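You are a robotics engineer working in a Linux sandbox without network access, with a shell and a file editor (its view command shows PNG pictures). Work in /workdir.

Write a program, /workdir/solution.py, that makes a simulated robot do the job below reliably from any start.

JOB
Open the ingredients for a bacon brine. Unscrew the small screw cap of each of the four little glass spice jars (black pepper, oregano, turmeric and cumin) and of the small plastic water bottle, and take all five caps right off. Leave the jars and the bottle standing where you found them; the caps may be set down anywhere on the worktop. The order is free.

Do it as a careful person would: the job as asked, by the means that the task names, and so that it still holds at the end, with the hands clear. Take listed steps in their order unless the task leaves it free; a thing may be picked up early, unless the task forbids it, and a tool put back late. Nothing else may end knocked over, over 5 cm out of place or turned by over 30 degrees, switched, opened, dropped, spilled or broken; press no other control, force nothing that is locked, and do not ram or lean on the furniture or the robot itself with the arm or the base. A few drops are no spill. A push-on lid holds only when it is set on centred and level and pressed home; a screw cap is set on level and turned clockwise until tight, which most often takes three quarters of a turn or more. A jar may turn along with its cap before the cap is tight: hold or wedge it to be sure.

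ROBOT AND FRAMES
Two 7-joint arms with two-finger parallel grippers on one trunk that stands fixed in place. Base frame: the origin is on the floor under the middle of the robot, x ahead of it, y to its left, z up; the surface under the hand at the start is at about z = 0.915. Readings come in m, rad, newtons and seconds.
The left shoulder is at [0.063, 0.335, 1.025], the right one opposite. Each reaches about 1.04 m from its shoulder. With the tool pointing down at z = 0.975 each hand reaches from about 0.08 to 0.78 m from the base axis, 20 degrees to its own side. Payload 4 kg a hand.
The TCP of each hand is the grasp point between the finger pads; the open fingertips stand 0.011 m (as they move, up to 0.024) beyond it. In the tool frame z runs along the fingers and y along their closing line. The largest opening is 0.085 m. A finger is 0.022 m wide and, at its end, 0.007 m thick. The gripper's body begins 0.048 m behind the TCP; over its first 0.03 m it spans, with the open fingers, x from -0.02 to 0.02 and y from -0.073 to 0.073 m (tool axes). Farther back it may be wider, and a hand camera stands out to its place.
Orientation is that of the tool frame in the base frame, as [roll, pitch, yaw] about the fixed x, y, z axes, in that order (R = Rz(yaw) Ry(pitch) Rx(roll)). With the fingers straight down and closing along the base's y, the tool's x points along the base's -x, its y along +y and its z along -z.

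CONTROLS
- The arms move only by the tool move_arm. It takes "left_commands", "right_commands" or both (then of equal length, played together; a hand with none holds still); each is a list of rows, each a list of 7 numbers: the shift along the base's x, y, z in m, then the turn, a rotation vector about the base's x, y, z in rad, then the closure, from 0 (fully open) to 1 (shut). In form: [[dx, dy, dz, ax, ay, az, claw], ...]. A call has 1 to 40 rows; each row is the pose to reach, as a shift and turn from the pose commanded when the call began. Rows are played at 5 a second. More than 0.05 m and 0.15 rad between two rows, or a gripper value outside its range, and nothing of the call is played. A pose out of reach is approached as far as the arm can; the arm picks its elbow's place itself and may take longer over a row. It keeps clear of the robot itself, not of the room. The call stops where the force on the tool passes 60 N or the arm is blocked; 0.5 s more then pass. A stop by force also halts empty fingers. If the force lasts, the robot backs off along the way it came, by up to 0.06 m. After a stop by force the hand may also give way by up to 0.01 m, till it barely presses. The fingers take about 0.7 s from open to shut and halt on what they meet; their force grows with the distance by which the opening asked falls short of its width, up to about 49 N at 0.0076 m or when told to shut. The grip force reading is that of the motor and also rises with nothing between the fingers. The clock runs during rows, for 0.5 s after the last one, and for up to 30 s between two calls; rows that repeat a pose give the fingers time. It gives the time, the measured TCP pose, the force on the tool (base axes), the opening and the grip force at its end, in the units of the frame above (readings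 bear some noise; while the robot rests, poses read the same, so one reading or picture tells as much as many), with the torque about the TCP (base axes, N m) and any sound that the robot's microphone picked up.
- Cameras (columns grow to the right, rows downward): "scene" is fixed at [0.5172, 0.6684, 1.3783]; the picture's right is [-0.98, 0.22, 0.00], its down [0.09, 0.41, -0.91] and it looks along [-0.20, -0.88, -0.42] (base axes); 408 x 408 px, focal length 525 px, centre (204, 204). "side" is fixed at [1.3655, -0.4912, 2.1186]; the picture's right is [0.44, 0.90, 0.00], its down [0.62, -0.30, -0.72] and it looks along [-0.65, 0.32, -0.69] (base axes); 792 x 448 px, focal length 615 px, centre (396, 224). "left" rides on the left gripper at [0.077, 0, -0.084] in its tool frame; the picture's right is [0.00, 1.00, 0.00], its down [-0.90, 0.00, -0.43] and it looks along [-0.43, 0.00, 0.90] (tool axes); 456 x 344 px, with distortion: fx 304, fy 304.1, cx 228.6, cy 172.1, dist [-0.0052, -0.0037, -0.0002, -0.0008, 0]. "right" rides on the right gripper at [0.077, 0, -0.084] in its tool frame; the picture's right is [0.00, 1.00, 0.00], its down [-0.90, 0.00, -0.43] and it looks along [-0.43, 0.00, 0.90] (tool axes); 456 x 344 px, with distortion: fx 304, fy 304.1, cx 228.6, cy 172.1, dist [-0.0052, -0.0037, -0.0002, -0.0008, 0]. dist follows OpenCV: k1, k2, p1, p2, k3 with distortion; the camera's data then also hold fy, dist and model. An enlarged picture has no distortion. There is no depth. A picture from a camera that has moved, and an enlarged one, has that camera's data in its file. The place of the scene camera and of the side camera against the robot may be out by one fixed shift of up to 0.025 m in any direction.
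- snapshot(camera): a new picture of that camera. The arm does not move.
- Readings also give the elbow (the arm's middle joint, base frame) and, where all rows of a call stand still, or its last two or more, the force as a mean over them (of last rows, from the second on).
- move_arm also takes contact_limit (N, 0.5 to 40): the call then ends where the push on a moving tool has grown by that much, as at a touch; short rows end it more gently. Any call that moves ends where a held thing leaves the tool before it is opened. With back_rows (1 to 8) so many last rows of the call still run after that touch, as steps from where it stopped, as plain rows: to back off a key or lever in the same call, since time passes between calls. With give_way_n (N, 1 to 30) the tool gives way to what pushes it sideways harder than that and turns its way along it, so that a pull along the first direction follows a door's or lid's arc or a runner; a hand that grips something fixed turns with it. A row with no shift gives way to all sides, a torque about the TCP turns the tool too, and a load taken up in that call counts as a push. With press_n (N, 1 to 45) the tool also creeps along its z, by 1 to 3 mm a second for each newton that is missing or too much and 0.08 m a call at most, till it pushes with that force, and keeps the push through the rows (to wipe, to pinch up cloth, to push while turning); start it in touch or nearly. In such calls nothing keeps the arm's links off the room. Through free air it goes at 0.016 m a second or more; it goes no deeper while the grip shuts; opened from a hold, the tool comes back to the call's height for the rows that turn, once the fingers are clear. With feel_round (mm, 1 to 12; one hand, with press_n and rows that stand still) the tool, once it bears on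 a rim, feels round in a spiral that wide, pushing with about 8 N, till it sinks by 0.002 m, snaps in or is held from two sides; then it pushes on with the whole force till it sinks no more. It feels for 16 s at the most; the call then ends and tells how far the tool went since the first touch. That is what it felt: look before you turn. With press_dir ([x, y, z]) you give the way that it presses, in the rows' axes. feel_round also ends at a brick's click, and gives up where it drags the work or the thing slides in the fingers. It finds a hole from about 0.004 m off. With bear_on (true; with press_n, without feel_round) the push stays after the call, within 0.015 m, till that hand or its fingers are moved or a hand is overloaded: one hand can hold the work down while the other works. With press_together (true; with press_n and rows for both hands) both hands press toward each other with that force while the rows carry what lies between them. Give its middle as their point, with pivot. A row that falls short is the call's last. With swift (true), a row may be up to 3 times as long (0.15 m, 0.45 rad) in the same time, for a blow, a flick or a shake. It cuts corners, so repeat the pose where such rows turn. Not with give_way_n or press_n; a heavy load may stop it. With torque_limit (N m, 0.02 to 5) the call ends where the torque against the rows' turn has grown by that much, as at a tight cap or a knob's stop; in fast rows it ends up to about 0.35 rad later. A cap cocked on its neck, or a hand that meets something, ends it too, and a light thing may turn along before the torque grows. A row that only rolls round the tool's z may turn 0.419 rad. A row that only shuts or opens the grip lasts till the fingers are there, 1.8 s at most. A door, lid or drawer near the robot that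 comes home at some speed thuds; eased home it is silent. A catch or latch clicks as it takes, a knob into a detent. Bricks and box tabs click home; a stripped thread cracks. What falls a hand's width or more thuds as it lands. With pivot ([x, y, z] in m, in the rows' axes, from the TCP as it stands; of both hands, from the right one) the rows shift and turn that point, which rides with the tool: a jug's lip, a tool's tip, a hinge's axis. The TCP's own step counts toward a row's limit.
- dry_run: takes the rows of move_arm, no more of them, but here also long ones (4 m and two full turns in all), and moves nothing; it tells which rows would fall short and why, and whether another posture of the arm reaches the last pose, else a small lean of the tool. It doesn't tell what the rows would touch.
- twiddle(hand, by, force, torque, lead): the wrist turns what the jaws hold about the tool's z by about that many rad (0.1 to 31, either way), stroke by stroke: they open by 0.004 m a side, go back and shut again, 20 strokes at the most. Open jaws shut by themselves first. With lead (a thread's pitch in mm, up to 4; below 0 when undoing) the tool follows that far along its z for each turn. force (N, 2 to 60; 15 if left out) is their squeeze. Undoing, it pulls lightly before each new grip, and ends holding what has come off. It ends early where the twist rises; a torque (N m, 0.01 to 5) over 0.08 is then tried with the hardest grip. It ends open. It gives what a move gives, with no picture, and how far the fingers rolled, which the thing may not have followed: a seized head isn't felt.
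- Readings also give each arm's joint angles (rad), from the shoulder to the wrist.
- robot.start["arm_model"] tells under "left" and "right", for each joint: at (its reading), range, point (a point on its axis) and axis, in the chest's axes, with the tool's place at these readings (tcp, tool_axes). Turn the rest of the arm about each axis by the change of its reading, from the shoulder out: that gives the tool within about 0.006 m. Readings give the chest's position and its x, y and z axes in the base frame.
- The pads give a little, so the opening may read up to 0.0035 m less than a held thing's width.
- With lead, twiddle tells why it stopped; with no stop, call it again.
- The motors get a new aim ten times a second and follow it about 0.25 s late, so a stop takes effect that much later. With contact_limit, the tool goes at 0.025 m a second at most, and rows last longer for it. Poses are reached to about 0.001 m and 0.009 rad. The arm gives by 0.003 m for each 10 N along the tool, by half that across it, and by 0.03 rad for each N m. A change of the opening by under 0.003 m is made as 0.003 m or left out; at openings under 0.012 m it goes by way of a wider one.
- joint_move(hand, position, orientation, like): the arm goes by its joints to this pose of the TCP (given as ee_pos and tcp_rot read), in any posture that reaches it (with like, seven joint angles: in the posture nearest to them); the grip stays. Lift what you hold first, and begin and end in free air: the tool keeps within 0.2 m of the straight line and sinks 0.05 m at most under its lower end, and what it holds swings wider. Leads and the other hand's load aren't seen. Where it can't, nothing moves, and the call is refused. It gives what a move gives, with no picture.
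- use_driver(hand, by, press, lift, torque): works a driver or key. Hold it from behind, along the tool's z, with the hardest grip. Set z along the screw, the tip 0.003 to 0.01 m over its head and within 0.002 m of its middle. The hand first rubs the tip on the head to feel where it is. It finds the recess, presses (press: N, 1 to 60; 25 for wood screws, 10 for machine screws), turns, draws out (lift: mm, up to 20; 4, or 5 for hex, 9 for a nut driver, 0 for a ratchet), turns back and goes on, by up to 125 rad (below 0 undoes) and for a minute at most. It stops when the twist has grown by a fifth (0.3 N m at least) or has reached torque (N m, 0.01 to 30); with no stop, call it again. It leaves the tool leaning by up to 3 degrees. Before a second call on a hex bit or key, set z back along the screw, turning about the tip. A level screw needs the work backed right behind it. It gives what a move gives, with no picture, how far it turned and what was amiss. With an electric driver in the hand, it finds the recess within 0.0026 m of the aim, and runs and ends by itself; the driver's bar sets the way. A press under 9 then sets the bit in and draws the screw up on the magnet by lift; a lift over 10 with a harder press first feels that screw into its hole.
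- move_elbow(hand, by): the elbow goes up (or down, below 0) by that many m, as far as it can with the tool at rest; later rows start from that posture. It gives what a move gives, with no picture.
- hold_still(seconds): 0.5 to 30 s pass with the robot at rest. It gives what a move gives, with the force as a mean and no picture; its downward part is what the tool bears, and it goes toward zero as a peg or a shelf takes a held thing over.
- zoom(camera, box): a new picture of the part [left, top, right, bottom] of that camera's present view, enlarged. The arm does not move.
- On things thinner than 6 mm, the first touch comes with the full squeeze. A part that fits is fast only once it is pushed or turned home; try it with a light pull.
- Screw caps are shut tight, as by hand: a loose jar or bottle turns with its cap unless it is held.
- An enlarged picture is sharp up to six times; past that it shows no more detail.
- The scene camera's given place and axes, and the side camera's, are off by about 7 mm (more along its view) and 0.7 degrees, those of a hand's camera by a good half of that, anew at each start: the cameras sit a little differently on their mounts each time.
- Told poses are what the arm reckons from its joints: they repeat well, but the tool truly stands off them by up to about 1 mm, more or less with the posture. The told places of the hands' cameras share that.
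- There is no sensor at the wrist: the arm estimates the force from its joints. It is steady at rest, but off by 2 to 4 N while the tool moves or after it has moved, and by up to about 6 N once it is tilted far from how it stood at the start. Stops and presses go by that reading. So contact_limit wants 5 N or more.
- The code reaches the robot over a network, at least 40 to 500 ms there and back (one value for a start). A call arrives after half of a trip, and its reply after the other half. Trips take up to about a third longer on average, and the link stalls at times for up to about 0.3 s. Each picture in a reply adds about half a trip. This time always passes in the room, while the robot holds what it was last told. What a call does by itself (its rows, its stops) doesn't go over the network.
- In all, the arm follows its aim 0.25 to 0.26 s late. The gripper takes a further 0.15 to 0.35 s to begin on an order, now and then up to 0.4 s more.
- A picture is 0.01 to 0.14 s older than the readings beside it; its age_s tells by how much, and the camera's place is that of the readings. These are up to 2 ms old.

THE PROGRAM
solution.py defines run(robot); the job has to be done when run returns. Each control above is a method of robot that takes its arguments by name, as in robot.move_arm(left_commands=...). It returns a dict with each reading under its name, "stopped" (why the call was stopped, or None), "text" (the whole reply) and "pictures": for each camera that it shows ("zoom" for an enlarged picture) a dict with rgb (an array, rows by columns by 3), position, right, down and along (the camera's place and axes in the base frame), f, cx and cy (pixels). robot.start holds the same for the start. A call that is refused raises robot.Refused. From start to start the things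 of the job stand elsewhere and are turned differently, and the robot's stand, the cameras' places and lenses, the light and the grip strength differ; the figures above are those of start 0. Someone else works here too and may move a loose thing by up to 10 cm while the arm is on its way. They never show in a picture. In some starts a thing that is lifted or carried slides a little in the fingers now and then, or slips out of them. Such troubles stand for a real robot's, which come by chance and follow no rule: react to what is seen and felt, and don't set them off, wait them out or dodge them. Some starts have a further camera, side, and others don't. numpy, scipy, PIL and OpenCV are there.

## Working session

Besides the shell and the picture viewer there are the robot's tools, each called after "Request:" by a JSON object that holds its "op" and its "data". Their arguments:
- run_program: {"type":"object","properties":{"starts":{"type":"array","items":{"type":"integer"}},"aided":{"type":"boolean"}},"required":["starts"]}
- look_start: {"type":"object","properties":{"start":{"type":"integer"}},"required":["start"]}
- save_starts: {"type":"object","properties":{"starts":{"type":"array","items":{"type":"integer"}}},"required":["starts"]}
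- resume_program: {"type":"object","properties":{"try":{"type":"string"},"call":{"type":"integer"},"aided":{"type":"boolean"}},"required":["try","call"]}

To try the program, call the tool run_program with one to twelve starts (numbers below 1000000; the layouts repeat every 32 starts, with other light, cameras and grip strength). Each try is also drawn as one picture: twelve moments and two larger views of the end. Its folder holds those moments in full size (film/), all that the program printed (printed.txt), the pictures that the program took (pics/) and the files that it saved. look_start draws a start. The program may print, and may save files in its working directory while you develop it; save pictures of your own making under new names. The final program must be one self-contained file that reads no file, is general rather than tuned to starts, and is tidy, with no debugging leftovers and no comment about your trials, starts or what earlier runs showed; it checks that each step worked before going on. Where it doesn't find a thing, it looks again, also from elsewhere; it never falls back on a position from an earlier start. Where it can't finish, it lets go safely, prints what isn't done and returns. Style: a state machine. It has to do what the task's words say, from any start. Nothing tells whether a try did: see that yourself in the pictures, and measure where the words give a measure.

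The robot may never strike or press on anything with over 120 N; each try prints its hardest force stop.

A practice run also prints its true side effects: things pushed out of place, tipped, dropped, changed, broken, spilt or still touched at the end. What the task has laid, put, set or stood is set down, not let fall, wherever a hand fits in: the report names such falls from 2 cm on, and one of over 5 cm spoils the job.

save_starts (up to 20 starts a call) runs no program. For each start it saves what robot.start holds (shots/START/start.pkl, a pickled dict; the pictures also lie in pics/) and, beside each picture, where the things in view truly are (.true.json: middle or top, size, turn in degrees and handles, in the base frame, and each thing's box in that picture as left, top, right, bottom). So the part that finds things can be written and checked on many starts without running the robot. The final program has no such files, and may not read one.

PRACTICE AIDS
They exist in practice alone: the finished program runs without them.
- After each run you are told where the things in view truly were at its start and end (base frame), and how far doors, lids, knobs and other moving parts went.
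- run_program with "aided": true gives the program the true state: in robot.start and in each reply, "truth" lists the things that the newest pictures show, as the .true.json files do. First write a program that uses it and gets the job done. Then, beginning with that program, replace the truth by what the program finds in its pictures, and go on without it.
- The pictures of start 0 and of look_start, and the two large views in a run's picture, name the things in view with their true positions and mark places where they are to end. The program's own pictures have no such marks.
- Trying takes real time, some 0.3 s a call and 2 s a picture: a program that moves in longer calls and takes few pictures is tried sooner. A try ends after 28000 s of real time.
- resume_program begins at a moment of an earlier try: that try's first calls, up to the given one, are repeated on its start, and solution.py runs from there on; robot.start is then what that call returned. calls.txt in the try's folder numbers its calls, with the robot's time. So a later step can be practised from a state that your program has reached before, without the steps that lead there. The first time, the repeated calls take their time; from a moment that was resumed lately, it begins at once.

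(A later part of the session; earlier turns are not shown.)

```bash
            views += shot.sample(clear, pixels)
            white += shot.sample(clear * ((shot.value > 0.42) & (shot.saturation < 0.2)), pixels)
        covered = np.pad(white <= 0.4 * views, 8, constant_values=True)
        labels, _ = ndimage.label(~ndimage.binary_opening(covered, np.ones((16, 16)), border_value=1)[8:-8, 8:-8])
        bare = labels == np.bincount(labels[labels > 0], minlength=2).argmax() if labels.any() else labels > 0
        front = np.median(bare.argmax(0)[bare.any(0)]) if bare.any() else 0
        clutter = ~bare & (np.arange(self.SHAPE[0]) > front + 6)[:, None]
        bare[:int(front)] = False
        self.rim_distance = ndimage.distance_transform_edt(bare) * self.CELL
        self.clutter_distance = (ndimage.distance_transform_edt(~clutter) - 0.5) * self.CELL

    def look_up(self, table, points):
        index = np.clip(np.round((points[:, :2] - self.CORNER) / self.CELL).astype(int), 0, np.array(self.SHAPE) - 1)
        return table[index[:, 0], index[:, 1]]

    def to_rim(self, points):
        return self.look_up(self.rim_distance, points)

    def to_clutter(self, points):
        return self.look_up(self.clutter_distance, points)

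E
cat > src/p6_drive.py <<'E'

# ---------------------------------------------------------------- moving

class Setback(Exception):
    """A step didn't work out."""


class Driver:
    """Moves the arms and keeps the newest readings."""

    def __init__(self, robot):
        self.robot, self.now = robot, robot.start
        self.arms = {hand: Arm(robot.start, hand) for hand in HANDS}
        self.claw = {hand: 0.0 for hand in HANDS}
        self.aim = {hand: self.pose(hand) for hand in HANDS}

    def pose(self, hand):
        return np.array(self.now[f"{hand}_ee_pos"]), Rotation.from_euler("xyz", self.now[f"{hand}_tcp_rot"]).as_matrix()

    def joints(self, hand):
        return np.array(self.now[f"{hand}_joint angles"])

    def opening(self, hand):
        return float(np.clip(self.now[f"{hand}_gripper_width"], 0.0, FULL_OPEN))

    def solid(self, hand):
        return Solid(arm_body(self.arms[hand], self.joints(hand), self.opening(hand)))

    def rows(self, hand, start, poses, step):
        rows, last = [], start
        for pose in poses:
            angle = Rotation.from_matrix(pose[1] @ last[1].T).magnitude()
            count = int(np.ceil(max(np.linalg.norm(pose[0] - last[0]) / step, angle / 0.14, 1)))
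            rows += [[*(point - start[0]).tolist(), *Rotation.from_matrix(tool @ start[1].T).as_rotvec().tolist(),
                      self.claw[hand]] for point, tool in blend(last, pose, count)]
            last = pose
        return rows

    def can_follow(self, hand, poses):
        rows = self.rows(hand, self.pose(hand), poses, 0.045)[:40]
        return not any("fall short" in key for key in self.robot.dry_run(**{f"{hand}_commands": rows}))

    def follow(self, hand, poses, step=0.035, loaded=False, **limits):
        """Moves through poses and tells whether it got to the end.

        A hand under load stands a little off its aim, so its rows count from the aim, not from the reading.
        """
        start = self.aim[hand] if loaded else self.pose(hand)
        rows = self.rows(hand, start, poses, step)
        if len(rows) > 40:
            poses = poses if len(poses) > 1 else blend(start, poses[0], 2)
            return all(self.follow(hand, part, step, loaded, **limits)
                       for part in (poses[:len(poses) // 2], poses[len(poses) // 2:]))
        self.now = self.robot.move_arm(**{f"{hand}_commands": rows}, **limits)
        short = any("out of reach" in key for key in self.now)
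        self.aim[hand] = self.pose(hand) if self.now["stopped"] or short else poses[-1]
        point, tool = self.pose(hand)
        return (not self.now["stopped"] and np.linalg.norm(point - poses[-1][0]) < (0.008 if loaded else 0.003)
                and Rotation.from_matrix(tool @ poses[-1][1].T).magnitude() < 0.06)

    def move(self, hand, poses, step=0.035, loaded=False, **limits):
        if not self.follow(hand, poses, step, loaded, **limits):
            raise Setback(f"the {hand} hand didn't get where it was sent ({self.now['stopped'] or 'out of reach'})")

    def creep(self, hand, pose, loaded=False):
        """Moves slowly and stops at a touch. A stop that doesn't recur was only the force estimate's drift."""
        for _ in range(3):
            before = self.pose(hand)[0]
            if self.follow(hand, [pose], 0.005, loaded, contact_limit=8.0):
                return True
            if np.linalg.norm(self.pose(hand)[0] - before) < 0.004:
                break
        return np.linalg.norm(self.pose(hand)[0] - pose[0]) < 0.0015

    def travel(self, hand, postures):
        """Goes by the joints through postures."""
        for posture in postures:
            point, tool = (part[0] for part in self.arms[hand].forward(posture)[:2])
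            self.now = self.robot.joint_move(hand=hand, position=point.tolist(), like=posture.tolist(),
                                             orientation=Rotation.from_matrix(tool).as_euler("xyz").tolist())
            self.aim[hand] = self.pose(hand)
            if self.now["stopped"] or np.linalg.norm(self.aim[hand][0] - point) > 0.01:
                raise Setback(f"the {hand} arm was held up ({self.now['stopped']})")

    def set_opening(self, hand, opening):
        """Opens or shuts the fingers; 0 grips with full force."""
        self.claw[hand] = float(np.clip(1 - opening / FULL_OPEN, 0, 1))
        for _ in range(3):
            self.now = self.robot.move_arm(**{f"{hand}_commands": [[0.0] * 6 + [self.claw[hand]]]})
            if abs(self.opening(hand) - opening) < 0.004 or (opening == 0 and self.now[f"{hand}_gripper_force"] > 15):
                return
        raise Setback(f"the {hand} fingers didn't follow")

    def holds(self, hand, width, tolerance=0.005):
        return abs(self.opening(hand) - width) < tolerance and self.now[f"{hand}_gripper_force"] > 10

    def picture(self, hand):
        self.now = self.robot.hold_still(seconds=0.5)
        return self.robot.snapshot(camera=hand)["pictures"][hand]

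E
cat > src/p7_job.py <<'E'

# ---------------------------------------------------------------- the job

# Views for the left hand, mirrored for the right one: the eye, its target and the picture's down.
SURVEY_VIEWS = (((0.35, 0.19, 1.42), (0.52, 0.28, 0.95), (0.0, 1.0, 0.0)),
                ((0.43, 0.34, 1.49), (0.52, 0.33, 0.95), (-1.0, 0.0, 0.0)),
                ((0.36, 0.30, 1.42), (0.52, 0.08, 0.95), (-0.3, -1.0, 0.0)))
SEARCH_VIEWS = (((0.52, 0.22, 1.42), (0.56, 0.02, 0.95), (-1.0, -0.6, 0.0)),
                ((0.54, 0.36, 1.43), (0.64, 0.38, 0.95), (-1.0, 0.0, 0.0)),
                ((0.33, 0.40, 1.45), (0.38, 0.36, 0.95), (-1.0, 0.5, 0.0)))
FREEING_TURN = 5.2
MOST_TURN = 20.0
THREAD_RISE = 0.004
TEST_PULL = 0.005
MOST_ATTEMPTS = 5


class Job:
    """The state machine. Each state is a method that returns the next state, or None at the end."""

    def __init__(self, robot):
        self.robot, self.driver = robot, Driver(robot)
        self.arms = self.driver.arms
        self.calibration = Calibration()
        self.worktop = Worktop([])
        self.things, self.barred = [], set()
        self.thing = self.plan = self.roll = None
        self.way_out = {hand: None for hand in HANDS}
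        self.surveys = self.setbacks = 0
        self.checked = False

    def run(self):
        state = self.survey
        while state:
            try:
                state = state()
            except (Setback, self.robot.Refused) as trouble:
                print(f"{state.__name__}: {trouble}")
                self.setbacks += 1
                state = self.finish if self.setbacks > 25 or state == self.recover else self.recover

    # -- states

    def survey(self):
        """Finds all caps and the bare worktop, from more sides if some are missing."""
        shots = []
        for views in (SURVEY_VIEWS, SEARCH_VIEWS):
            shots += self.look_round(views)
            found = self.find_things(shots)
            if len(self.merged(found)) >= 2 * sum(thing.opened for thing in self.things) + self.still_shut():
                break
        self.things = self.merged(found)
        if not self.surveys:
            self.worktop = Worktop(shots)
        self.surveys += 1
        self.checked = True
        return self.choose

    def choose(self):
        """Picks the next container, the most crowded first, and plans how to open it."""
        for thing in self.containers():
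            if thing.home is not None and thing.attempts < MOST_ATTEMPTS + 3 and (
                    thing.opened or thing.attempts >= MOST_ATTEMPTS):
                self.thing = thing
                return self.put_back
        waiting = [thing for thing in self.containers() if not thing.opened and thing.attempts < MOST_ATTEMPTS]
        if not waiting:
            return self.finish if self.checked else self.survey
        self.thing = min(waiting, key=lambda thing: (thing.home is None, thing.attempts, self.elbow_room(thing)))
        self.plan = next((plan for plan in plan_openings(self.arms, self.worktop, self.things, self.thing)
                          if (self.thing, plan.holder, plan.approach) not in self.barred), None)
        if self.plan and (self.plan.score >= FAIR_SCORE or self.thing.home is not None):
            return self.approach
        return self.make_room

    def make_room(self):
        """Shifts a hemmed-in container a little, to where both hands get at it."""
        thing = self.thing
        spot = plan_work_place(self.arms, self.worktop, self.things, thing)
        if spot is None:
            if self.plan:
                return self.approach
            thing.attempts += 1
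            raise Setback(f"no way found to get at the {thing}")
        self.shift(thing, spot)
        return self.choose

    def put_back(self):
        """Returns a shifted container to where it stood."""
        self.thing.attempts += 1
        self.shift(self.thing, self.thing.home)
        self.thing.home = None
        return self.choose

    def approach(self):
        """Brings the holder down beside the container while the other hand watches that nothing has moved."""
        plan, driver = self.plan, self.driver
        holder, kind = plan.holder, plan.thing.kind
        plan.thing.attempts += 1
        self.checked = False
        postures = self.arms[holder].inverse(plan.hold_poses())[0][:, plan.branch]
        self.watch_from(plan.turner, plan.thing, [Solid(arm_body(self.arms[holder], posture, hold_opening(kind)))
                                                  for posture in postures[:3]])
        self.barred.add((plan.thing, holder, plan.approach))
        driver.set_opening(holder, hold_opening(kind))
        self.go(holder, postures[0])
        if not driver.can_follow(holder, plan.hold_poses()[1:]):
            raise Setback("the holder can't get down to the container")
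        self.barred.remove((plan.thing, holder, plan.approach))
        self.confirm(plan.turner)
        self.way_out[holder] = hold_opening(kind), plan.hold_poses()[:1]
        driver.move(holder, plan.hold_poses()[1:2], contact_limit=None)
        self.confirm(plan.turner)
        if not driver.creep(holder, plan.hold_poses()[2]):
            raise Setback("the holder met something on its way down")
        self.confirm(plan.turner)
        return self.hold

    def hold(self):
        plan, driver = self.plan, self.driver
        poses = plan.hold_poses()
        self.way_out[plan.holder] = hold_opening(plan.thing.kind), poses[2::-1]
        driver.move(plan.holder, poses[3:], 0.008)
        driver.set_opening(plan.holder, 0.0)
        if not driver.holds(plan.holder, plan.thing.kind.width - 0.002):
            raise Setback("the container isn't between the holder's fingers")
        return self.centre

    def centre(self):
        """Sets the turner's open fingers round the cap, after a look from both ends of its stroke."""
        plan, driver = self.plan, self.driver
        self.barred.add((plan.thing, plan.holder, plan.approach))
        self.come_over(plan.turner, plan.thing, plan.cap_pose(plan.stroke[1], LOOK_RISE))
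        self.look_closely(plan.turner, plan.thing, True)
        driver.move(plan.turner, self.arc(plan.stroke[1], plan.stroke[0], LOOK_RISE, LOOK_RISE))
        self.look_closely(plan.turner, plan.thing, False)
        self.roll = plan.stroke[0]
        driver.move(plan.turner, [plan.cap_pose(self.roll, 0.024)])
        if not driver.creep(plan.turner, plan.cap_pose(self.roll)):
            raise Setback("the turner met something on its way down")
        driver.move(plan.turner, [plan.cap_pose(self.roll)])
        return self.unscrew

    def unscrew(self):
        """Turns the cap anticlockwise, stroke by stroke, until a light pull lifts it."""
        plan, driver = self.plan, self.driver
        hand, kind, (first, last) = plan.turner, plan.thing.kind, plan.stroke
        turned = rise = 0.0
        while turned < MOST_TURN:
            driver.set_opening(hand, 0.0)
            if not (driver.holds(hand, kind.cap_width) and driver.holds(plan.holder, kind.width - 0.002)):
                raise Setback("a hand has lost its grip")
            turned += last - first
            start_rise, rise = rise, THREAD_RISE * min(1.0, turned / (1.5 * np.pi))
            driver.move(hand, self.arc(first, last, start_rise, rise), loaded=True)
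            self.roll = last
            if turned >= FREEING_TURN and self.comes_off(rise):
                return self.set_down
            driver.set_opening(hand, kind.cap_width + CAP_SLACK)
            driver.move(hand, self.arc(last, first, rise, rise), loaded=True)
            self.roll = first
        raise Setback("the cap doesn't come off")

    def set_down(self):
        """Lifts the cap clear and sets it down on a bare spot."""
        plan, driver = self.plan, self.driver
        hand, thing = plan.turner, plan.thing
        way = plan_set_down(self.arms, self.worktop, self.things, plan, self.roll, driver.solid(plan.holder))
        if way is None:
            raise Setback("no spot for the cap")
        (over, down), spot = way
        thing.opened, thing.track = True, []
        lifted = plan.cap_pose(self.roll, CARRY_RISE)
        self.carry(hand, thing.kind.cap_width, [lifted], 0.008)
        self.carry(hand, thing.kind.cap_width, [over], 0.025)
        self.way_out[hand] = thing.kind.cap_width + CAP_SLACK, [over, cruise_over(self.arms[hand], over)]
        self.carry(hand, thing.kind.cap_width, [(down[0] + 0.016 * UP, down[1])], 0.02)
        driver.creep(hand, (down[0] - 0.003 * UP, down[1]), loaded=True)
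        if driver.pose(hand)[0][2] > down[0][2] + 0.015:
            raise Setback("the cap didn't get down to the worktop")
        cap = Thing(thing.kind, thing.colour, spot, loose_cap=True)
        self.things.append(cap)
        driver.set_opening(hand, thing.kind.cap_width + CAP_SLACK)
        driver.move(hand, [over], 0.02)
        self.look_closely(hand, cap, True)
        self.withdraw(hand)
        return self.let_go

    def let_go(self):
        self.withdraw(self.plan.holder)
        print(f"opened the {self.thing}")
        return self.choose

    def recover(self):
        """Takes both hands out the way they came, the upper one first, to look afresh."""
        for hand in sorted(HANDS, key=lambda name: -self.driver.pose(name)[0][2]):
            self.withdraw(hand)
        return self.survey

    def finish(self):
        """Leaves the hands clear and tells what isn't done."""
        for hand in sorted(HANDS, key=lambda name: -self.driver.pose(name)[0][2]):
            try:
                self.withdraw(hand)
            except (Setback, self.robot.Refused) as trouble:
                print(f"the {hand} hand isn't clear: {trouble}")
        undone = [f"the {thing} is still shut" for thing in self.containers() if not thing.opened]
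        undone += [f"the {thing} isn't back in its place" for thing in self.containers() if thing.home is not None]
        for kind in KINDS:
            missing = kind.count - sum(thing.kind is kind for thing in self.containers())
            undone += [f"{missing} x {kind.name} not found"] * (missing > 0)
        unseen = sum(thing.opened for thing in self.things) - sum(thing.loose_cap for thing in self.things)
        undone += [f"{unseen} of the caps taken off not seen on the worktop"] * (unseen > 0)
        print("Not done: " + "; ".join(undone) if undone else "All five caps are off and lie on the worktop.")

    # -- what is known

    def containers(self):
        return [thing for thing in self.things if not thing.loose_cap]

    def still_shut(self):
        return sum(kind.count for kind in KINDS) - sum(thing.opened for thing in self.things)

    def elbow_room(self, thing):
        return min([np.linalg.norm(thing.place - other.place) for other in self.containers() if other is not thing],
                   default=1.0)

    def room(self, without=None):
        return Room(self.worktop, [thing for thing in self.things if thing is not without])

    def merged(self, found):
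        """The things just found, with what is known about them, and the containers that stand open."""
        things = list(found)
        for known in self.containers():
            alike = [thing for thing in matching(found, known, 0.025 if known.opened else 0.15)]
            if alike:
                same = min(alike, key=lambda thing: np.linalg.norm(thing.place - known.place))
                same.attempts, same.home, same.name = known.attempts, known.home, known.name
            elif known.opened:
                things.append(known)
        return things

    # -- looking

    def shoot(self, hand):
        shot = Shot(hand, self.driver.picture(hand), self.driver.opening(hand))
        shot.correct(self.calibration.errors[hand])
        return shot

    def look_round(self, views):
        shots = []
        for hand in HANDS:
            self.driver.set_opening(hand, FULL_OPEN)
            mirror = np.array([1.0, SIDE[hand], 1.0])
            postures = self.arms[hand].inverse([view_pose(*(np.array(view) * mirror)) for view in views])[0][:, 0]
            away = np.linalg.norm(postures[[0, -1]] - self.driver.joints(hand), axis=1)
            for posture in postures if away[0] < away[1] else postures[::-1]:
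                self.go(hand, posture)
                shots.append(self.shoot(hand))
            self.go(hand, rest_posture(self.arms[hand], hand))
        return shots

    def find_things(self, shots):
        """The caps in some pictures; a first, rough round serves to calibrate the cameras."""
        if not self.calibration.tracks:
            self.calibration.refine(gather([seen for shot in shots for seen in sight_caps(shot)], 0.028))
            self.calibration.tracks = []
        for shot in shots:
            shot.correct(self.calibration.errors[shot.hand])
        found = gather([seen for shot in shots for seen in sight_caps(shot)], 0.009)
        self.calibration.refine(found)
        return found

    def confirm(self, hand):
        """Checks that the caps in a hand's view are where they were, and that there are no others."""
        shot = self.shoot(hand)
        sightings, clear, solids = sight_caps(shot), shot.unhidden(), [self.driver.solid(OTHER[hand])]
        explained = set()
        for thing in self.things:
            middle = thing.place + (cap_height(thing.kind, thing.loose_cap) - TABLE_Z) * UP
            pixels = inside(cap_outline(shot, thing.kind, middle)[0])
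            explained.update(seen.patch for seen in matching(sightings, thing, 0.012))
            if thing.opened or shot.sample(clear, pixels).min() < 1:
                continue
            if in_sight(shot.eye, middle, solids, self.room(thing)):
                near = matching(sightings, thing, 0.006)
                thing.track += [seen for seen in near[:1] if seen.merit > 0.7]
                if not near and np.mean(shot.sample(shot.tint(thing.colour), pixels) > 0.7) < 0.75:
                    raise Setback(f"the {thing} has moved")
        if any(seen.patch not in explained and seen.merit > 0.8 for seen in sightings):
            raise Setback("something has been moved")
        self.calibration.refine(self.things)

    def look_closely(self, hand, thing, afresh):
        """Measures where the cap under a hand is; afresh, earlier sightings no longer count."""
        for _ in range(2):
            near = matching(sight_caps(self.shoot(hand)), thing, 0.012)
            if near:
                if afresh:
                    thing.track = []
                thing.track.append(max(near, key=lambda seen: seen.merit))
                self.calibration.refine(self.things)
                return
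        raise Setback(f"the cap of the {thing} isn't under the hand")

    # -- steps shared by the states

    def go(self, hand, posture):
        """Takes an arm through free air to a posture; if the other arm is in the way, it gives way first."""
        for _ in range(2):
            route = self.route(hand, posture)
            if route:
                return self.driver.travel(hand, route)
            other = OTHER[hand]
            aside = self.way_out[other] is None and self.route(other, rest_posture(self.arms[other], other))
            if not aside:
                break
            self.driver.travel(other, aside)
        raise Setback(f"no clear way for the {hand} arm")

    def route(self, hand, posture):
        driver, arm = self.driver, self.arms[hand]
        obstacles = [self.room(), driver.solid(OTHER[hand])]
        return plan_route(arm, driver.joints(hand), posture, rest_posture(arm, hand), driver.opening(hand), obstacles)

    def watch_from(self, hand, thing, solids):
        """Takes a hand to where it sees a container's cap past the solids."""
        target = thing.place + (cap_height(thing.kind, False) - TABLE_Z) * UP
        posture = next(plan_views(self.arms[hand], self.driver.joints(hand), target, solids, self.room(thing)), None)
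        if posture is None:
            raise Setback(f"no place to watch the {thing} from")
        self.driver.set_opening(hand, FULL_OPEN)
        self.go(hand, posture)

    def come_over(self, hand, thing, pose):
        """Takes a hand, opened for the cap, to a pose over a container."""
        cruising, opening = cruise_over(self.arms[hand], pose), thing.kind.cap_width + CAP_SLACK + 0.004
        self.driver.set_opening(hand, opening)
        self.go(hand, self.arms[hand].inverse([cruising])[0][0, 0])
        self.way_out[hand] = opening, [None, cruising]
        self.driver.move(hand, [pose])

    def arc(self, start, end, start_rise, end_rise):
        """The turner's poses on a turn about the cap's upright axis."""
        shares = np.linspace(0, 1, int(np.ceil(abs(end - start) / 0.139)) + 1)[1:]
        return [self.plan.cap_pose(start + (end - start) * share, start_rise + (end_rise - start_rise) * share)
                for share in shares]

    def comes_off(self, rise):
        """Pulls lightly: a free cap follows all the way, one on its thread holds the hand back."""
        driver, hand = self.driver, self.plan.turner
        before = driver.pose(hand)[0][2]
        driver.follow(hand, [self.plan.cap_pose(self.roll, rise + TEST_PULL)] * 2, 0.003, loaded=True)
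        if driver.pose(hand)[0][2] - before > 0.65 * TEST_PULL and driver.holds(hand, self.plan.thing.kind.cap_width):
            return True
        driver.move(hand, [self.plan.cap_pose(self.roll, rise)], 0.003, loaded=True)
        return False

    def carry(self, hand, width, poses, step):
        arrived = self.driver.follow(hand, poses, step, loaded=True)
        if not self.driver.holds(hand, width, 0.008):
            raise Setback(f"the load has slipped out of the {hand} hand")
        if not arrived:
            self.driver.move(hand, poses[-1:], step)

    def shift(self, thing, goal):
        """Takes a container by its top and moves it, just clear of the worktop."""
        driver, kind = self.driver, thing.kind
        way = plan_carry(self.arms, self.worktop, self.things, thing, goal)
        if way is None:
            raise Setback(f"no way to shift the {thing}")
        hand, roll, lean = way
        self.checked = False
        self.go(OTHER[hand], rest_posture(self.arms[OTHER[hand]], OTHER[hand]))
        self.come_over(hand, thing, cap_pose(kind, thing.place, roll, lean, LOOK_RISE))
        if not thing.opened:
            self.look_closely(hand, thing, False)
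        driver.move(hand, [cap_pose(kind, thing.place, roll, lean, 0.024)])
        if not driver.creep(hand, cap_pose(kind, thing.place, roll, lean)):
            raise Setback("the hand met something on its way down")
        driver.set_opening(hand, 0.0)
        width = driver.opening(hand)
        if not driver.holds(hand, kind.cap_width - 0.003, 0.007):
            raise Setback("the container isn't between the fingers")
        start, offset = thing.place, driver.pose(hand)[0] - thing.place
        thing.home, thing.track = start if thing.home is None else thing.home, []
        try:
            self.carry(hand, width, [cap_pose(kind, place, roll, lean, 0.003) for place in (start, goal)], 0.005)
            driver.follow(hand, [cap_pose(kind, goal, roll, lean)], 0.002, loaded=True)
        finally:
            thing.place = np.append((driver.pose(hand)[0] - offset)[:2], TABLE_Z)
            over = cap_pose(kind, thing.place, roll, lean, LOOK_RISE)
            self.way_out[hand] = self.way_out[hand][0], [over, cruise_over(self.arms[hand], over)]
        self.withdraw(hand)

    def withdraw(self, hand):
        """Opens a hand that is down among the things and takes it out; None in its way out means straight up."""
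        if self.way_out[hand] is None:
            return
        opening, poses = self.way_out[hand]
        self.driver.set_opening(hand, opening)
        point, tool = self.driver.pose(hand)
        self.driver.follow(hand, [pose or (point + 0.03 * UP, tool) for pose in poses], 0.02)
        if self.driver.pose(hand)[0][2] < poses[-1][0][2] - 0.03:
            raise Setback(f"the {hand} hand can't get clear")
        self.way_out[hand] = None


def run(robot):
    Job(robot).run()
E
python3 - <<'E'
s=open('/workdir/src/p0_head.py').read()
s=s.replace("    attempts: int = 0\n","    attempts: int = 0\n    home: np.ndarray = None\n    name: object = field(default_factory=object)\n    track: list = field(default_factory=list)\n")
open('/workdir/src/p0_head.py','w').write(s)
s=open('/workdir/src/p7_job.py').read()
s=s.replace("(self.thing, plan.holder, plan.approach)","plan.key").replace("(plan.thing, holder, plan.approach)","plan.key").replace("(plan.thing, plan.holder, plan.approach)","plan.key").replace(", contact_limit=None","")
open('/workdir/src/p7_job.py','w').write(s)
s=open('/workdir/src/p4_plan.py').read()
s=s.replace('''    def hold_poses(self):''','''    @property
    def key(self):
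        return self.thing.name, self.holder, self.approach

    def hold_poses(self):''')
open('/workdir/src/p4_plan.py','w').write(s)
E
cat > dev/log.py <<'E'


# ======== development logging (not part of the final program)
import pickle, time, traceback
np.set_printoptions(precision=4, suppress=True, linewidth=200)
LOG = []
class Spy:
    def __init__(s, robot):
        s.r = robot; s.start = robot.start; s.Refused = robot.Refused; s.truth = robot.start.get('truth'); s.t = 0; s.n = 0; s.state = ''
    def __getattr__(s, name):
        f = getattr(s.r, name)
        def g(**k):
            s.n += 1
            try: o = f(**k)
            except s.Refused as e:
                print('  #%d REFUSED' % s.n, name, str(e)[:300], {a: b for a, b in k.items() if 'commands' not in a}); raise
            s.t = o.get('time_s', s.t)
            ex = [l for l in o['text'].split('\n') if not l.startswith(('time_s', 'left_', 'right_', 'chest', 'left joints allow', 'right joints allow'))]
            if name == 'snapshot':
                s.truth = o.get('truth'); h = k['camera']; p = dict(o['pictures'][h])
                p['rgb'] = cv2.imencode('.png', p['rgb'])[1]
                LOG.append((s.n, s.state, h, p, s.last[h + '_gripper_width'], s.truth))
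            elif name == 'dry_run':
                if 'short' in o['text']: print('  #%d dry' % s.n, o['text'][:300])
            else:
                s.last = o
                if name != 'hold_still':
                    h = k.get('hand') or ('left' if 'left_commands' in k else 'right')
                    print('    #%d %.0fs %s %s n%d' % (s.n, s.t, name[:5], h[0], len(k.get(h + '_commands', []))), o[h + '_ee_pos'], 'F', o[h + '_wrist_force'], 'Mz', o[h + '_moment'][2], 'w', o[h + '_gripper_width'], o[h + '_gripper_force'], 'q', np.round(o[h + '_joint angles'], 2).tolist(), ('EXTRA ' + str(ex)[:400]) if ex else '')
            return o
        return g
def run(robot):
    spy = Spy(robot); job = Job(spy)
    for nm in 'survey choose make_room put_back approach hold centre unscrew set_down let_go recover finish'.split():
        def wrap(f, nm=nm):
            def g():
                spy.state = nm; t0 = time.process_time(); print('> %s t=%.0f call %d' % (nm, spy.t, spy.n))
                r = f()
                if nm == 'survey':
                    for t in job.things: print('   found', t.kind.name, t.colour, t.place[:2], 'loose' * t.loose_cap, 'open' * t.opened, len(t.track))
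                    print('   cal', job.calibration.errors)
                if nm == 'choose' and job.plan and r.__name__ in ('approach', 'make_room'):
                    p = job.plan; print('   plan', p.thing, p.holder, p.grip, 'az %.0f b%d lean %.2f stroke %s score %.2f' % (np.degrees(p.approach), p.branch, p.lean, np.degrees(p.stroke), p.score))
                if nm == 'centre': print('   centred', job.thing.place[:2], [(t['centre'], t['yaw']) for t in spy.truth or [] if t['name'] == 'lid' and np.linalg.norm(t['centre'][:2] - job.thing.place[:2]) < 0.03])
                if time.process_time() - t0 > 5: print('   cpu %.1f' % (time.process_time() - t0))
                return r
            g.__name__ = nm
            return g
        setattr(job, nm, wrap(getattr(job, nm)))
    try: job.run()
    finally: pickle.dump(LOG, open('log.pkl', 'wb'))
E
cat > dev/build.sh <<'E'
#!/bin/bash
cd /workdir; cat src/p*.py > dev/lib.py; cp dev/lib.py solution.py
[ "$1" = final ] || cat dev/log.py >> solution.py
python3 -c "import solution"
E
chmod +x dev/build.sh; dev/build.sh
cat > dev/t5.py <<'E'
exec(open('dev/lib.py').read());exec(open('dev/truth.py').read())
import time
np.set_printoptions(precision=3,suppress=True,linewidth=200)
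d,T,e=load(0)
for h in HANDS:
    A=Arm(d,h);m=np.array([1,SIDE[h],1])
    for v in SURVEY_VIEWS+SEARCH_VIEWS:
        P=view_pose(*(np.array(v)*m));q,r=A.inverse([P]);print(P[0],q[0,0],r[0,0],(P[1]@CAMERA_AXES)[:,1])
    print(rest_posture(A,h))
for s in range(0,32,2):
    d,T,e=load(s);t0=time.time()
    for h in HANDS:
        sh=Shot(h,d['pictures'][h],0.0853);S=sight_caps(sh)
        out=[]
        for x in S:
            er=min([np.linalg.norm(x.place-t.place) for t in T if t.kind is x.kind and not x.loose_cap],default=1)
            out.append('%s%s%s %.2f e%d'%(x.colour[0],x.kind.name[0],'L'*x.loose_cap,x.merit,er*1000))
        print(s,h,out,'%.2f'%(time.time()-t0))
E
python3 dev/t5.py
```

```text
[0.384 0.242 1.325] [ 0.024 -0.11   0.     1.137 -0.263  1.755  1.498] 0.2867316150733732 [-0.06   0.984  0.167]
[0.415 0.338 1.377] [-0.078 -0.17   0.     1.086 -0.06   1.618  0.051] 0.4237848555251986 [-0.986 -0.003 -0.164]
[0.379 0.227 1.335] [ 0.521 -0.123  0.     1.118  0.232  1.748 -1.743] 0.2935660489050198 [-0.395 -0.876  0.276]
[0.499 0.162 1.324] [ 0.379  0.12   0.     0.937  0.024  1.593 -0.974] 0.4486815918425924 [-0.876 -0.466  0.124]
[0.53  0.365 1.317] [-0.091 -0.02   0.     1.208 -0.023  1.304  0.104] 0.7384139029554149 [-0.979  0.008 -0.204]
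[0.311 0.406 1.338] [-0.988 -0.194  0.     1.228 -0.625  1.977  1.151] 0.06484645296822311 [-0.889  0.441 -0.124]
[-0.768 -0.265  0.     1.406 -0.646  1.413  0.806]
[ 0.384 -0.242  1.325] [ 0.023 -0.11   0.     1.137 -0.263  1.755  1.499] 0.2865580181941958 [-0.06  -0.984  0.167]
[ 0.415 -0.338  1.377] [-0.078 -0.17   0.     1.086 -0.06   1.618  0.051] 0.4238991194246795 [-0.986  0.003 -0.164]
[ 0.379 -0.227  1.335] [ 0.52  -0.122  0.     1.117  0.232  1.749 -1.742] 0.2932825578041154 [-0.395  0.876  0.276]
[ 0.499 -0.162  1.324] [ 0.379  0.12   0.     0.936  0.024  1.594 -0.974] 0.4483231687157163 [-0.876  0.466  0.124]
[ 0.53  -0.365  1.317] [-0.091 -0.02   0.     1.207 -0.023  1.303  0.104] 0.7385640582735054 [-0.979 -0.008 -0.204]
[ 0.311 -0.406  1.338] [-0.988 -0.194  0.     1.227 -0.625  1.977  1.151] 0.0647957452304393 [-0.889 -0.441 -0.124]
[-0.768 -0.265  0.     1.406 -0.646  1.413  0.806]
0 left ['os 0.79 e1', 'ys 1.00 e3', 'gs 0.93 e2'] 0.21
0 right ['yw 0.89 e3', 'ys 0.92 e3', 'gs 0.92 e1'] 0.40
2 left ['ys 0.54 e5', 'ywL 0.46 e1000', 'gs 0.99 e5'] 0.31
2 right ['os 0.81 e5', 'ys 1.00 e5', 'gs 0.95 e6'] 0.53
4 left ['os 0.69 e4', 'ys 0.86 e4', 'gs 0.95 e4'] 0.14
4 right ['os 0.70 e4', 'ow 0.26 e272', 'ys 0.96 e3'] 0.29
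6 left ['os 0.79 e5', 'ys 1.00 e4', 'ys 1.00 e4', 'gs 0.92 e3'] 0.24
6 right ['os 0.74 e3', 'ys 0.88 e3'] 0.45
8 left ['os 0.96 e4', 'ys 0.89 e5', 'gs 0.97 e4'] 0.13
8 right ['ys 1.00 e1'] 0.37
10 left ['os 0.48 e5', 'ow 0.44 e449', 'ys 0.84 e3', 'gs 0.99 e3'] 0.10
10 right ['ys 1.00 e6'] 0.26
12 left ['os 0.70 e1', 'ys 0.99 e3', 'ys 0.76 e1', 'gs 0.99 e1'] 0.12
12 right ['os 0.87 e7', 'ys 0.99 e6'] 0.29
14 left ['owL 0.24 e1000', 'ys 0.97 e6', 'ys 0.99 e7', 'gs 0.94 e5'] 0.28
14 right ['os 0.77 e4', 'ys 1.00 e4'] 0.53
16 left ['os 0.98 e4', 'ys 0.90 e7', 'gs 0.93 e6'] 0.17
16 right ['os 0.72 e5', 'ys 0.98 e7'] 0.28
18 left ['os 0.94 e1', 'ys 0.94 e3', 'gs 0.96 e3'] 0.13
18 right ['os 0.93 e5', 'ys 1.00 e3'] 0.25
20 left ['os 0.81 e2', 'gs 0.95 e2'] 0.23
20 right ['ys 0.97 e12', 'gs 0.70 e15'] 0.41
22 left ['ys 0.60 e2', 'gs 0.95 e1'] 0.18
22 right ['os 0.64 e4', 'ys 0.95 e3'] 0.42
24 left ['ys 0.87 e3', 'gs 0.91 e5'] 0.25
24 right ['ywL 0.35 e1000', 'ywL 0.66 e1000'] 0.70
26 left ['ys 0.92 e12', 'gs 0.95 e9'] 0.38
26 right ['os 0.86 e4'] 0.62
28 left ['os 0.95 e4', 'ys 0.92 e1', 'ys 1.00 e5', 'gs 0.92 e4'] 0.32
28 right ['os 0.93 e3', 'ys 0.98 e5'] 0.74
30 left ['ys 0.96 e1', 'gs 0.97 e1'] 0.35
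30 right ['ys 0.94 e2'] 0.69
```

```bash
cd /workdir; ls; wc -l src/*.py dev/*.py; cat dev/build.sh; cat dev/log.py; cat src/p0_head.py src/p1_kin.py src/p2_model.py
```

```text
dev
pics
runs
shots
solution.py
src
start0
    78 src/p0_head.py
    95 src/p1_kin.py
    79 src/p2_model.py
   254 src/p3_see.py
   137 src/p4_plan.py
   151 src/p5_plan2.py
   100 src/p6_drive.py
   410 src/p7_job.py
    36 dev/base.py
    18 dev/e1.py
    30 dev/e2.py
    57 dev/e3.py
     5 dev/fakeworktop.py
    21 dev/geo.py
    28 dev/hue.py
    35 dev/kin.py
    13 dev/lay.py
  1304 dev/lib.py
    51 dev/log.py
    15 dev/mont.py
     9 dev/mp.py
    11 dev/t1.py
    17 dev/t2.py
    15 dev/t3.py
    13 dev/t4.py
    18 dev/t5.py
    10 dev/truth.py
  3010 total
#!/bin/bash
cd /workdir; cat src/p*.py > dev/lib.py; cp dev/lib.py solution.py
[ "$1" = final ] || cat dev/log.py >> solution.py
python3 -c "import solution"


# ======== development logging (not part of the final program)
import pickle, time, traceback
np.set_printoptions(precision=4, suppress=True, linewidth=200)
LOG = []
class Spy:
    def __init__(s, robot):
        s.r = robot; s.start = robot.start; s.Refused = robot.Refused; s.truth = robot.start.get('truth'); s.t = 0; s.n = 0; s.state = ''
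    def __getattr__(s, name):
        f = getattr(s.r, name)
        def g(**k):
            s.n += 1
            try: o = f(**k)
            except s.Refused as e:
                print('  #%d REFUSED' % s.n, name, str(e)[:300], {a: b for a, b in k.items() if 'commands' not in a}); raise
            s.t = o.get('time_s', s.t)
            ex = [l for l in o['text'].split('\n') if not l.startswith(('time_s', 'left_', 'right_', 'chest', 'left joints allow', 'right joints allow'))]
            if name == 'snapshot':
                s.truth = o.get('truth'); h = k['camera']; p = dict(o['pictures'][h])
                p['rgb'] = cv2.imencode('.png', p['rgb'])[1]
                LOG.append((s.n, s.state, h, p, s.last[h + '_gripper_width'], s.truth))
            elif name == 'dry_run':
                if 'short' in o['text']: print('  #%d dry' % s.n, o['text'][:300])
            else:
                s.last = o
                if name != 'hold_still':
                    h = k.get('hand') or ('left' if 'left_commands' in k else 'right')
                    print('    #%d %.0fs %s %s n%d' % (s.n, s.t, name[:5], h[0], len(k.get(h + '_commands', []))), o[h + '_ee_pos'], 'F', o[h + '_wrist_force'], 'Mz', o[h + '_moment'][2], 'w', o[h + '_gripper_width'], o[h + '_gripper_force'], 'q', np.round(o[h + '_joint angles'], 2).tolist(), ('EXTRA ' + str(ex)[:400]) if ex else '')
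            return o
        return g
def run(robot):
    spy = Spy(robot); job = Job(spy)
    for nm in 'survey choose make_room put_back approach hold centre unscrew set_down let_go recover finish'.split():
        def wrap(f, nm=nm):
            def g():
                spy.state = nm; t0 = time.process_time(); print('> %s t=%.0f call %d' % (nm, spy.t, spy.n))
                r = f()
                if nm == 'survey':
                    for t in job.things: print('   found', t.kind.name, t.colour, t.place[:2], 'loose' * t.loose_cap, 'open' * t.opened, len(t.track))
                    print('   cal', job.calibration.errors)
                if nm == 'choose' and job.plan and r.__name__ in ('approach', 'make_room'):
                    p = job.plan; print('   plan', p.thing, p.holder, p.grip, 'az %.0f b%d lean %.2f stroke %s score %.2f' % (np.degrees(p.approach), p.branch, p.lean, np.degrees(p.stroke), p.score))
                if nm == 'centre': print('   centred', job.thing.place[:2], [(t['centre'], t['yaw']) for t in spy.truth or [] if t['name'] == 'lid' and np.linalg.norm(t['centre'][:2] - job.thing.place[:2]) < 0.03])
                if time.process_time() - t0 > 5: print('   cpu %.1f' % (time.process_time() - t0))
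                return r
            g.__name__ = nm
            return g
        setattr(job, nm, wrap(getattr(job, nm)))
    try: job.run()
    finally: pickle.dump(LOG, open('log.pkl', 'wb'))
"""Unscrews the caps of four spice jars and a water bottle and sets them down on the worktop.

One hand holds each container from the side while the other turns its cap from above. The hand
cameras find the caps and the free worktop, and a model of both arms picks grips that clear
everything else. The job runs as a state machine (class Job). Units are m, rad and N.
"""
from dataclasses import dataclass, field
from functools import lru_cache
from itertools import product

import cv2
import numpy as np
from scipy import ndimage
from scipy.optimize import least_squares
from scipy.spatial import cKDTree
from scipy.spatial.transform import Rotation

HANDS = ("left", "right")
OTHER = {"left": "right", "right": "left"}
SIDE = {"left": 1.0, "right": -1.0}
UP = np.array([0.0, 0.0, 1.0])
TABLE_Z = 0.915
FULL_OPEN = 0.0853
CAMERA_PLACE = np.array([0.077, 0.0, -0.084])
CAMERA_AXES = Rotation.from_euler("zy", [np.pi / 2, -0.4445]).as_matrix()


@dataclass(frozen=True)
class Grip:
    """How the holding hand takes a container from the side."""
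    tilt: float
    camera_below: bool
    height: float
    setback: float


@dataclass(frozen=True)
class Kind:
    """The shape of a container; heights count from the worktop."""
    name: str
    count: int
    width: float
    cap_width: float
    cap_foot: float
    cap_top: float
    outline: tuple
    grips: tuple


JAR = Kind("spice jar", 4, 0.043, 0.039, 0.085, 0.103, ((0.022, 0.104),),
           (Grip(0.30, False, 0.042, 0.003), Grip(0.42, False, 0.036, 0.008), Grip(0.62, True, 0.036, 0.008)))
BOTTLE = Kind("water bottle", 1, 0.064, 0.032, 0.203, 0.216, ((0.032, 0.17), (0.025, 0.19), (0.017, 0.217)),
              (Grip(0.30, False, 0.085, 0.008), Grip(0.30, False, 0.13, 0.008), Grip(0.52, True, 0.085, 0.008)))
KINDS = (JAR, BOTTLE)


@dataclass(eq=False)
class Thing:
    """A container or a loose cap, by the point where it stands on the worktop."""
    kind: Kind
    colour: str
    place: np.ndarray
    loose_cap: bool = False
    opened: bool = False
    attempts: int = 0
    home: np.ndarray = None
    name: object = field(default_factory=object)
    track: list = field(default_factory=list)

    def __str__(self):
        return f"{self.kind.name} with the {self.colour} cap at {np.round(self.place[:2], 2).tolist()}"

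    def cylinders(self):
        outline = self.kind.outline
        if self.loose_cap:
            outline = ((self.kind.cap_width / 2, self.kind.cap_top - self.kind.cap_foot),)
        return [(*self.place[:2], radius, TABLE_Z + height) for radius, height in outline]


# ---------------------------------------------------------------- poses and kinematics

def unit(vector):
    return np.asarray(vector, float) / np.linalg.norm(vector)


def heading(angle):
    return np.array([np.cos(angle), np.sin(angle), 0.0])


def turn(rotation_vector):
    return Rotation.from_rotvec(rotation_vector).as_matrix()


def frame(z, x):
    """Axes with the given z, and x as near to the given one as it can be."""
    z = unit(z)
    x = unit(x - z * np.dot(x, z))
    return np.column_stack([x, np.cross(z, x), z])


def facing_down(roll, lean):
    """Tool axes with the fingers down, the camera toward the heading roll and the wrist leant that way."""
    return frame(-UP * np.cos(lean) - heading(roll) * np.sin(lean), heading(roll))


def blend(start, end, count):
    """Poses in equal steps after start, up to end."""
    twist = Rotation.from_matrix(end[1] @ start[1].T).as_rotvec()
    return [(start[0] + (end[0] - start[0]) * share, turn(twist * share) @ start[1])
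            for share in np.arange(1, count + 1) / count]


class Arm:
    """Forward and inverse kinematics of one arm, for many postures at a time."""

    def __init__(self, start, hand):
        model = start["arm_model"][hand]
        chest, chest_axes = np.array(start["chest position"]), np.array(start["chest axes"])
        self.limit = np.array(model["range"])
        self.points = np.array(model["point"]) @ chest_axes + chest
        self.axes = np.array([unit(axis) for axis in np.array(model["axis"]) @ chest_axes])
        self.tcp = np.array(model["tcp"]) @ chest_axes + chest
        self.tool = (np.array(model["tool_axes"]) @ chest_axes).T
        self.tcp, self.tool, self.points, self.axes = (
            part[0] for part in self.forward(-np.array(model["at"])))
        self.upper = np.linalg.norm(self.points[3] - self.points[1])
        self.lower = np.linalg.norm(self.points[5] - self.points[3])
        self.wrist = (self.points[5] - self.tcp) @ self.tool

    def forward(self, joints):
        """TCP, tool axes, joint places and joint axes."""
        joints = np.atleast_2d(joints)
        spin, shift = np.tile(np.eye(3), (len(joints), 1, 1)), np.zeros((len(joints), 3))
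        places, axes = [], []
        for point, axis, angle in zip(self.points, self.axes, joints.T):
            places.append(spin @ point + shift)
            axes.append(spin @ axis)
            spin = spin @ turn(np.outer(angle, axis))
            shift = places[-1] - spin @ point
        return spin @ self.tcp + shift, spin @ self.tool, np.stack(places, 1), np.stack(axes, 1)

    def inverse(self, poses):
        """Elbow-up joints (pose, wrist branch, joint) and their room to the limits, in rad."""
        tools = np.array([pose[1] for pose in poses])
        wrists = np.array([pose[0] for pose in poses]) + tools @ self.wrist
        reach = wrists - self.points[1]
        cosine = ((reach ** 2).sum(1) - self.upper ** 2 - self.lower ** 2) / (2 * self.upper * self.lower)
        joints = np.zeros((len(poses), 7))
        joints[:, 0] = np.arctan2(reach[:, 1], reach[:, 0]) * self.axes[0, 2]
        joints[:, 3] = bend = np.arccos(np.clip(cosine, -0.95, 0.99))
        joints[:, 1] = (np.arctan2(np.hypot(reach[:, 0], reach[:, 1]), reach[:, 2])
                        - np.arctan2(self.lower * np.sin(bend), self.upper + self.lower * np.cos(bend)))
        moving = [0, 1, 3]
        for _ in range(4):
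            _, _, places, axes = self.forward(joints)
            slope = np.cross(axes[:, moving], places[:, 5:6] - places[:, moving])
            step = np.linalg.solve(slope @ slope.transpose(0, 2, 1) + 1e-5 * np.eye(3),
                                   slope @ (wrists - places[:, 5])[..., None])
            joints[:, moving] += np.clip(step[..., 0], -0.3, 0.3)
        _, straight, places, _ = self.forward(joints)
        basis = frame(self.axes[4], np.cross(self.axes[5], self.axes[4]))
        rest = basis.T @ self.tool @ straight.transpose(0, 2, 1) @ tools @ self.tool.T @ basis
        joints[:, 4] = np.arctan2(rest[:, 1, 2], rest[:, 0, 2])
        joints[:, 5] = np.arccos(np.clip(rest[:, 2, 2], -1, 1))
        joints[:, 6] = np.arctan2(rest[:, 2, 1], -rest[:, 2, 0]) * np.sign(self.axes[4] @ self.axes[6])
        flipped = joints * [1, 1, 1, 1, 1, -1, 1] + [0, 0, 0, 0, np.pi, 0, np.pi]
        joints = (np.stack([joints, flipped], 1) + np.pi) % (2 * np.pi) - np.pi
        spare = np.array([0.3, 0.1, 0.3, 0.05, 0.25, 0.0, 0.3])
        room = (np.minimum(joints - self.limit[:, 0], self.limit[:, 1] - joints) - spare).min(2)
        room = np.minimum(room, np.minimum(joints[..., 3] - 0.25, np.abs(joints[..., 5]) - 0.15))
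        room[np.linalg.norm(wrists - places[:, 5], axis=1) > 0.002] = -1.0
        return joints, room


# ---------------------------------------------------------------- clearances

def fingertip(opening):
    """How far the fingertips stand beyond the TCP at an opening."""
    return np.sqrt(0.0572 ** 2 - (opening / 2 - 0.0062) ** 2) - 0.0332


def box_skin(*spans):
    """Points about 1 cm apart on the faces of a box."""
    ticks = [np.linspace(low, high, int(np.ceil(abs(high - low) / 0.011)) + 1) for low, high in spans]
    grid = np.array(list(product(*ticks)))
    return grid[((grid == grid.min(0)) | (grid == grid.max(0))).any(1)]


@lru_cache(maxsize=None)
def hand_shape(opening):
    """The hand as rows of x, y, z and radius in the tool frame."""
    half, tip = opening / 2, fingertip(opening)
    finger = np.vstack([
        box_skin((-0.011, 0.011), (half, half + 0.0075), (tip - 0.038, tip)),
        box_skin((-0.011, 0.011), (half + 0.007, half + 0.014), (tip - 0.046, tip - 0.006)),
        box_skin((-0.015, 0.015), (half + 0.008, half + 0.033), (tip - 0.056, tip - 0.046)),
        box_skin((-0.019, 0.019), (0.0, min(half + 0.04, 0.076)), (tip - 0.075, -0.048)),
        box_skin((-0.019, 0.019), (0.0, np.clip(half + 0.033, 0.067, 0.074)), (-0.098, tip - 0.075)),
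        box_skin((-0.018, 0.018), (half, half + 0.01), (-0.048, tip - 0.044))])
    camera = box_skin((-0.013, 0.013), (-0.017, 0.017), (-0.013, 0.013)) @ turn([0, 0.4445, 0])
    collar = [0.038 * heading(angle) + z * UP for angle in np.arange(20) * np.pi / 10 for z in (-0.105, -0.117)]
    skin = np.vstack([
        finger, finger * [1, -1, 1], camera + [0.081, 0.0, -0.101], collar,
        box_skin((-0.055, -0.031), (-0.018, 0.018), (-0.123, -0.086)),
        box_skin((0.035, 0.079), (-0.045, 0.045), (-0.170, -0.140))])
    wrist = [(0, 0, z, 0.04) for z in np.arange(-0.135, -0.25, -0.02)] + [(0, 0, -0.275, 0.05), (0, 0, -0.31, 0.062)]
    return np.vstack([np.column_stack([skin, np.zeros(len(skin))]), [(0.052, 0, -0.118, 0.012)], wrist])


def hand_body(pose, opening):
    shape = hand_shape(round(opening, 3))
    return np.column_stack([shape[:, :3] @ pose[1].T + pose[0], shape[:, 3]])


def arm_body(arm, joints, opening):
    """The whole arm as balls; the links are padded, since the robot picks its own elbow."""
    tcp, tool, places, _ = (part[0] for part in arm.forward(joints))
    links = np.vstack([np.linspace(places[1], places[3], 7), np.linspace(places[3], places[5], 8)[1:-1]])
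    radii = np.interp(np.arange(len(links)), [0, 6, 12], [0.065, 0.085, 0.058])
    return np.vstack([hand_body((tcp, tool), opening), np.column_stack([links, radii])])


class Solid:
    """A body that tells how far other bodies are from it, up to 10 cm."""

    def __init__(self, body):
        self.skin = cKDTree(body[body[:, 3] == 0, :3])
        self.balls = body[body[:, 3] > 0]

    def gap(self, body):
        to_skin = self.skin.query(body[:, :3], distance_upper_bound=0.19)[0]
        to_balls = (np.linalg.norm(body[:, None, :3] - self.balls[:, :3], axis=2) - self.balls[:, 3]).min(1)
        return min(0.1, (np.minimum(to_skin, to_balls) - body[:, 3]).min())


class Room:
    """What an arm has to clear: the worktop, the clutter round it, the trunk and some things."""

    def __init__(self, worktop, things):
        self.worktop = worktop
        self.cylinders = np.array([(0.0, 0.0, 0.05, 1.7)] + [row for thing in things for row in thing.cylinders()])

    def gap(self, body):
        x, y, radius, top = self.cylinders.T
        beside = np.column_stack([np.hypot(body[:, :1] - x, body[:, 1:2] - y) - radius,
                                  self.worktop.to_clutter(body)])
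        above = body[:, 2:3] - np.append(top, TABLE_Z + Worktop.CLUTTER_HEIGHT)
        gaps = np.hypot(np.maximum(beside, 0), np.maximum(above, 0)) + np.minimum(np.maximum(beside, above), 0)
        to_table = body[:, 2] - TABLE_Z + 0.01
        to_side = np.maximum(0.70 - np.abs(body[:, 1]), body[:, 2] - 1.35)
        return (np.minimum(gaps.min(1), np.minimum(to_table, to_side)) - body[:, 3]).min()
```

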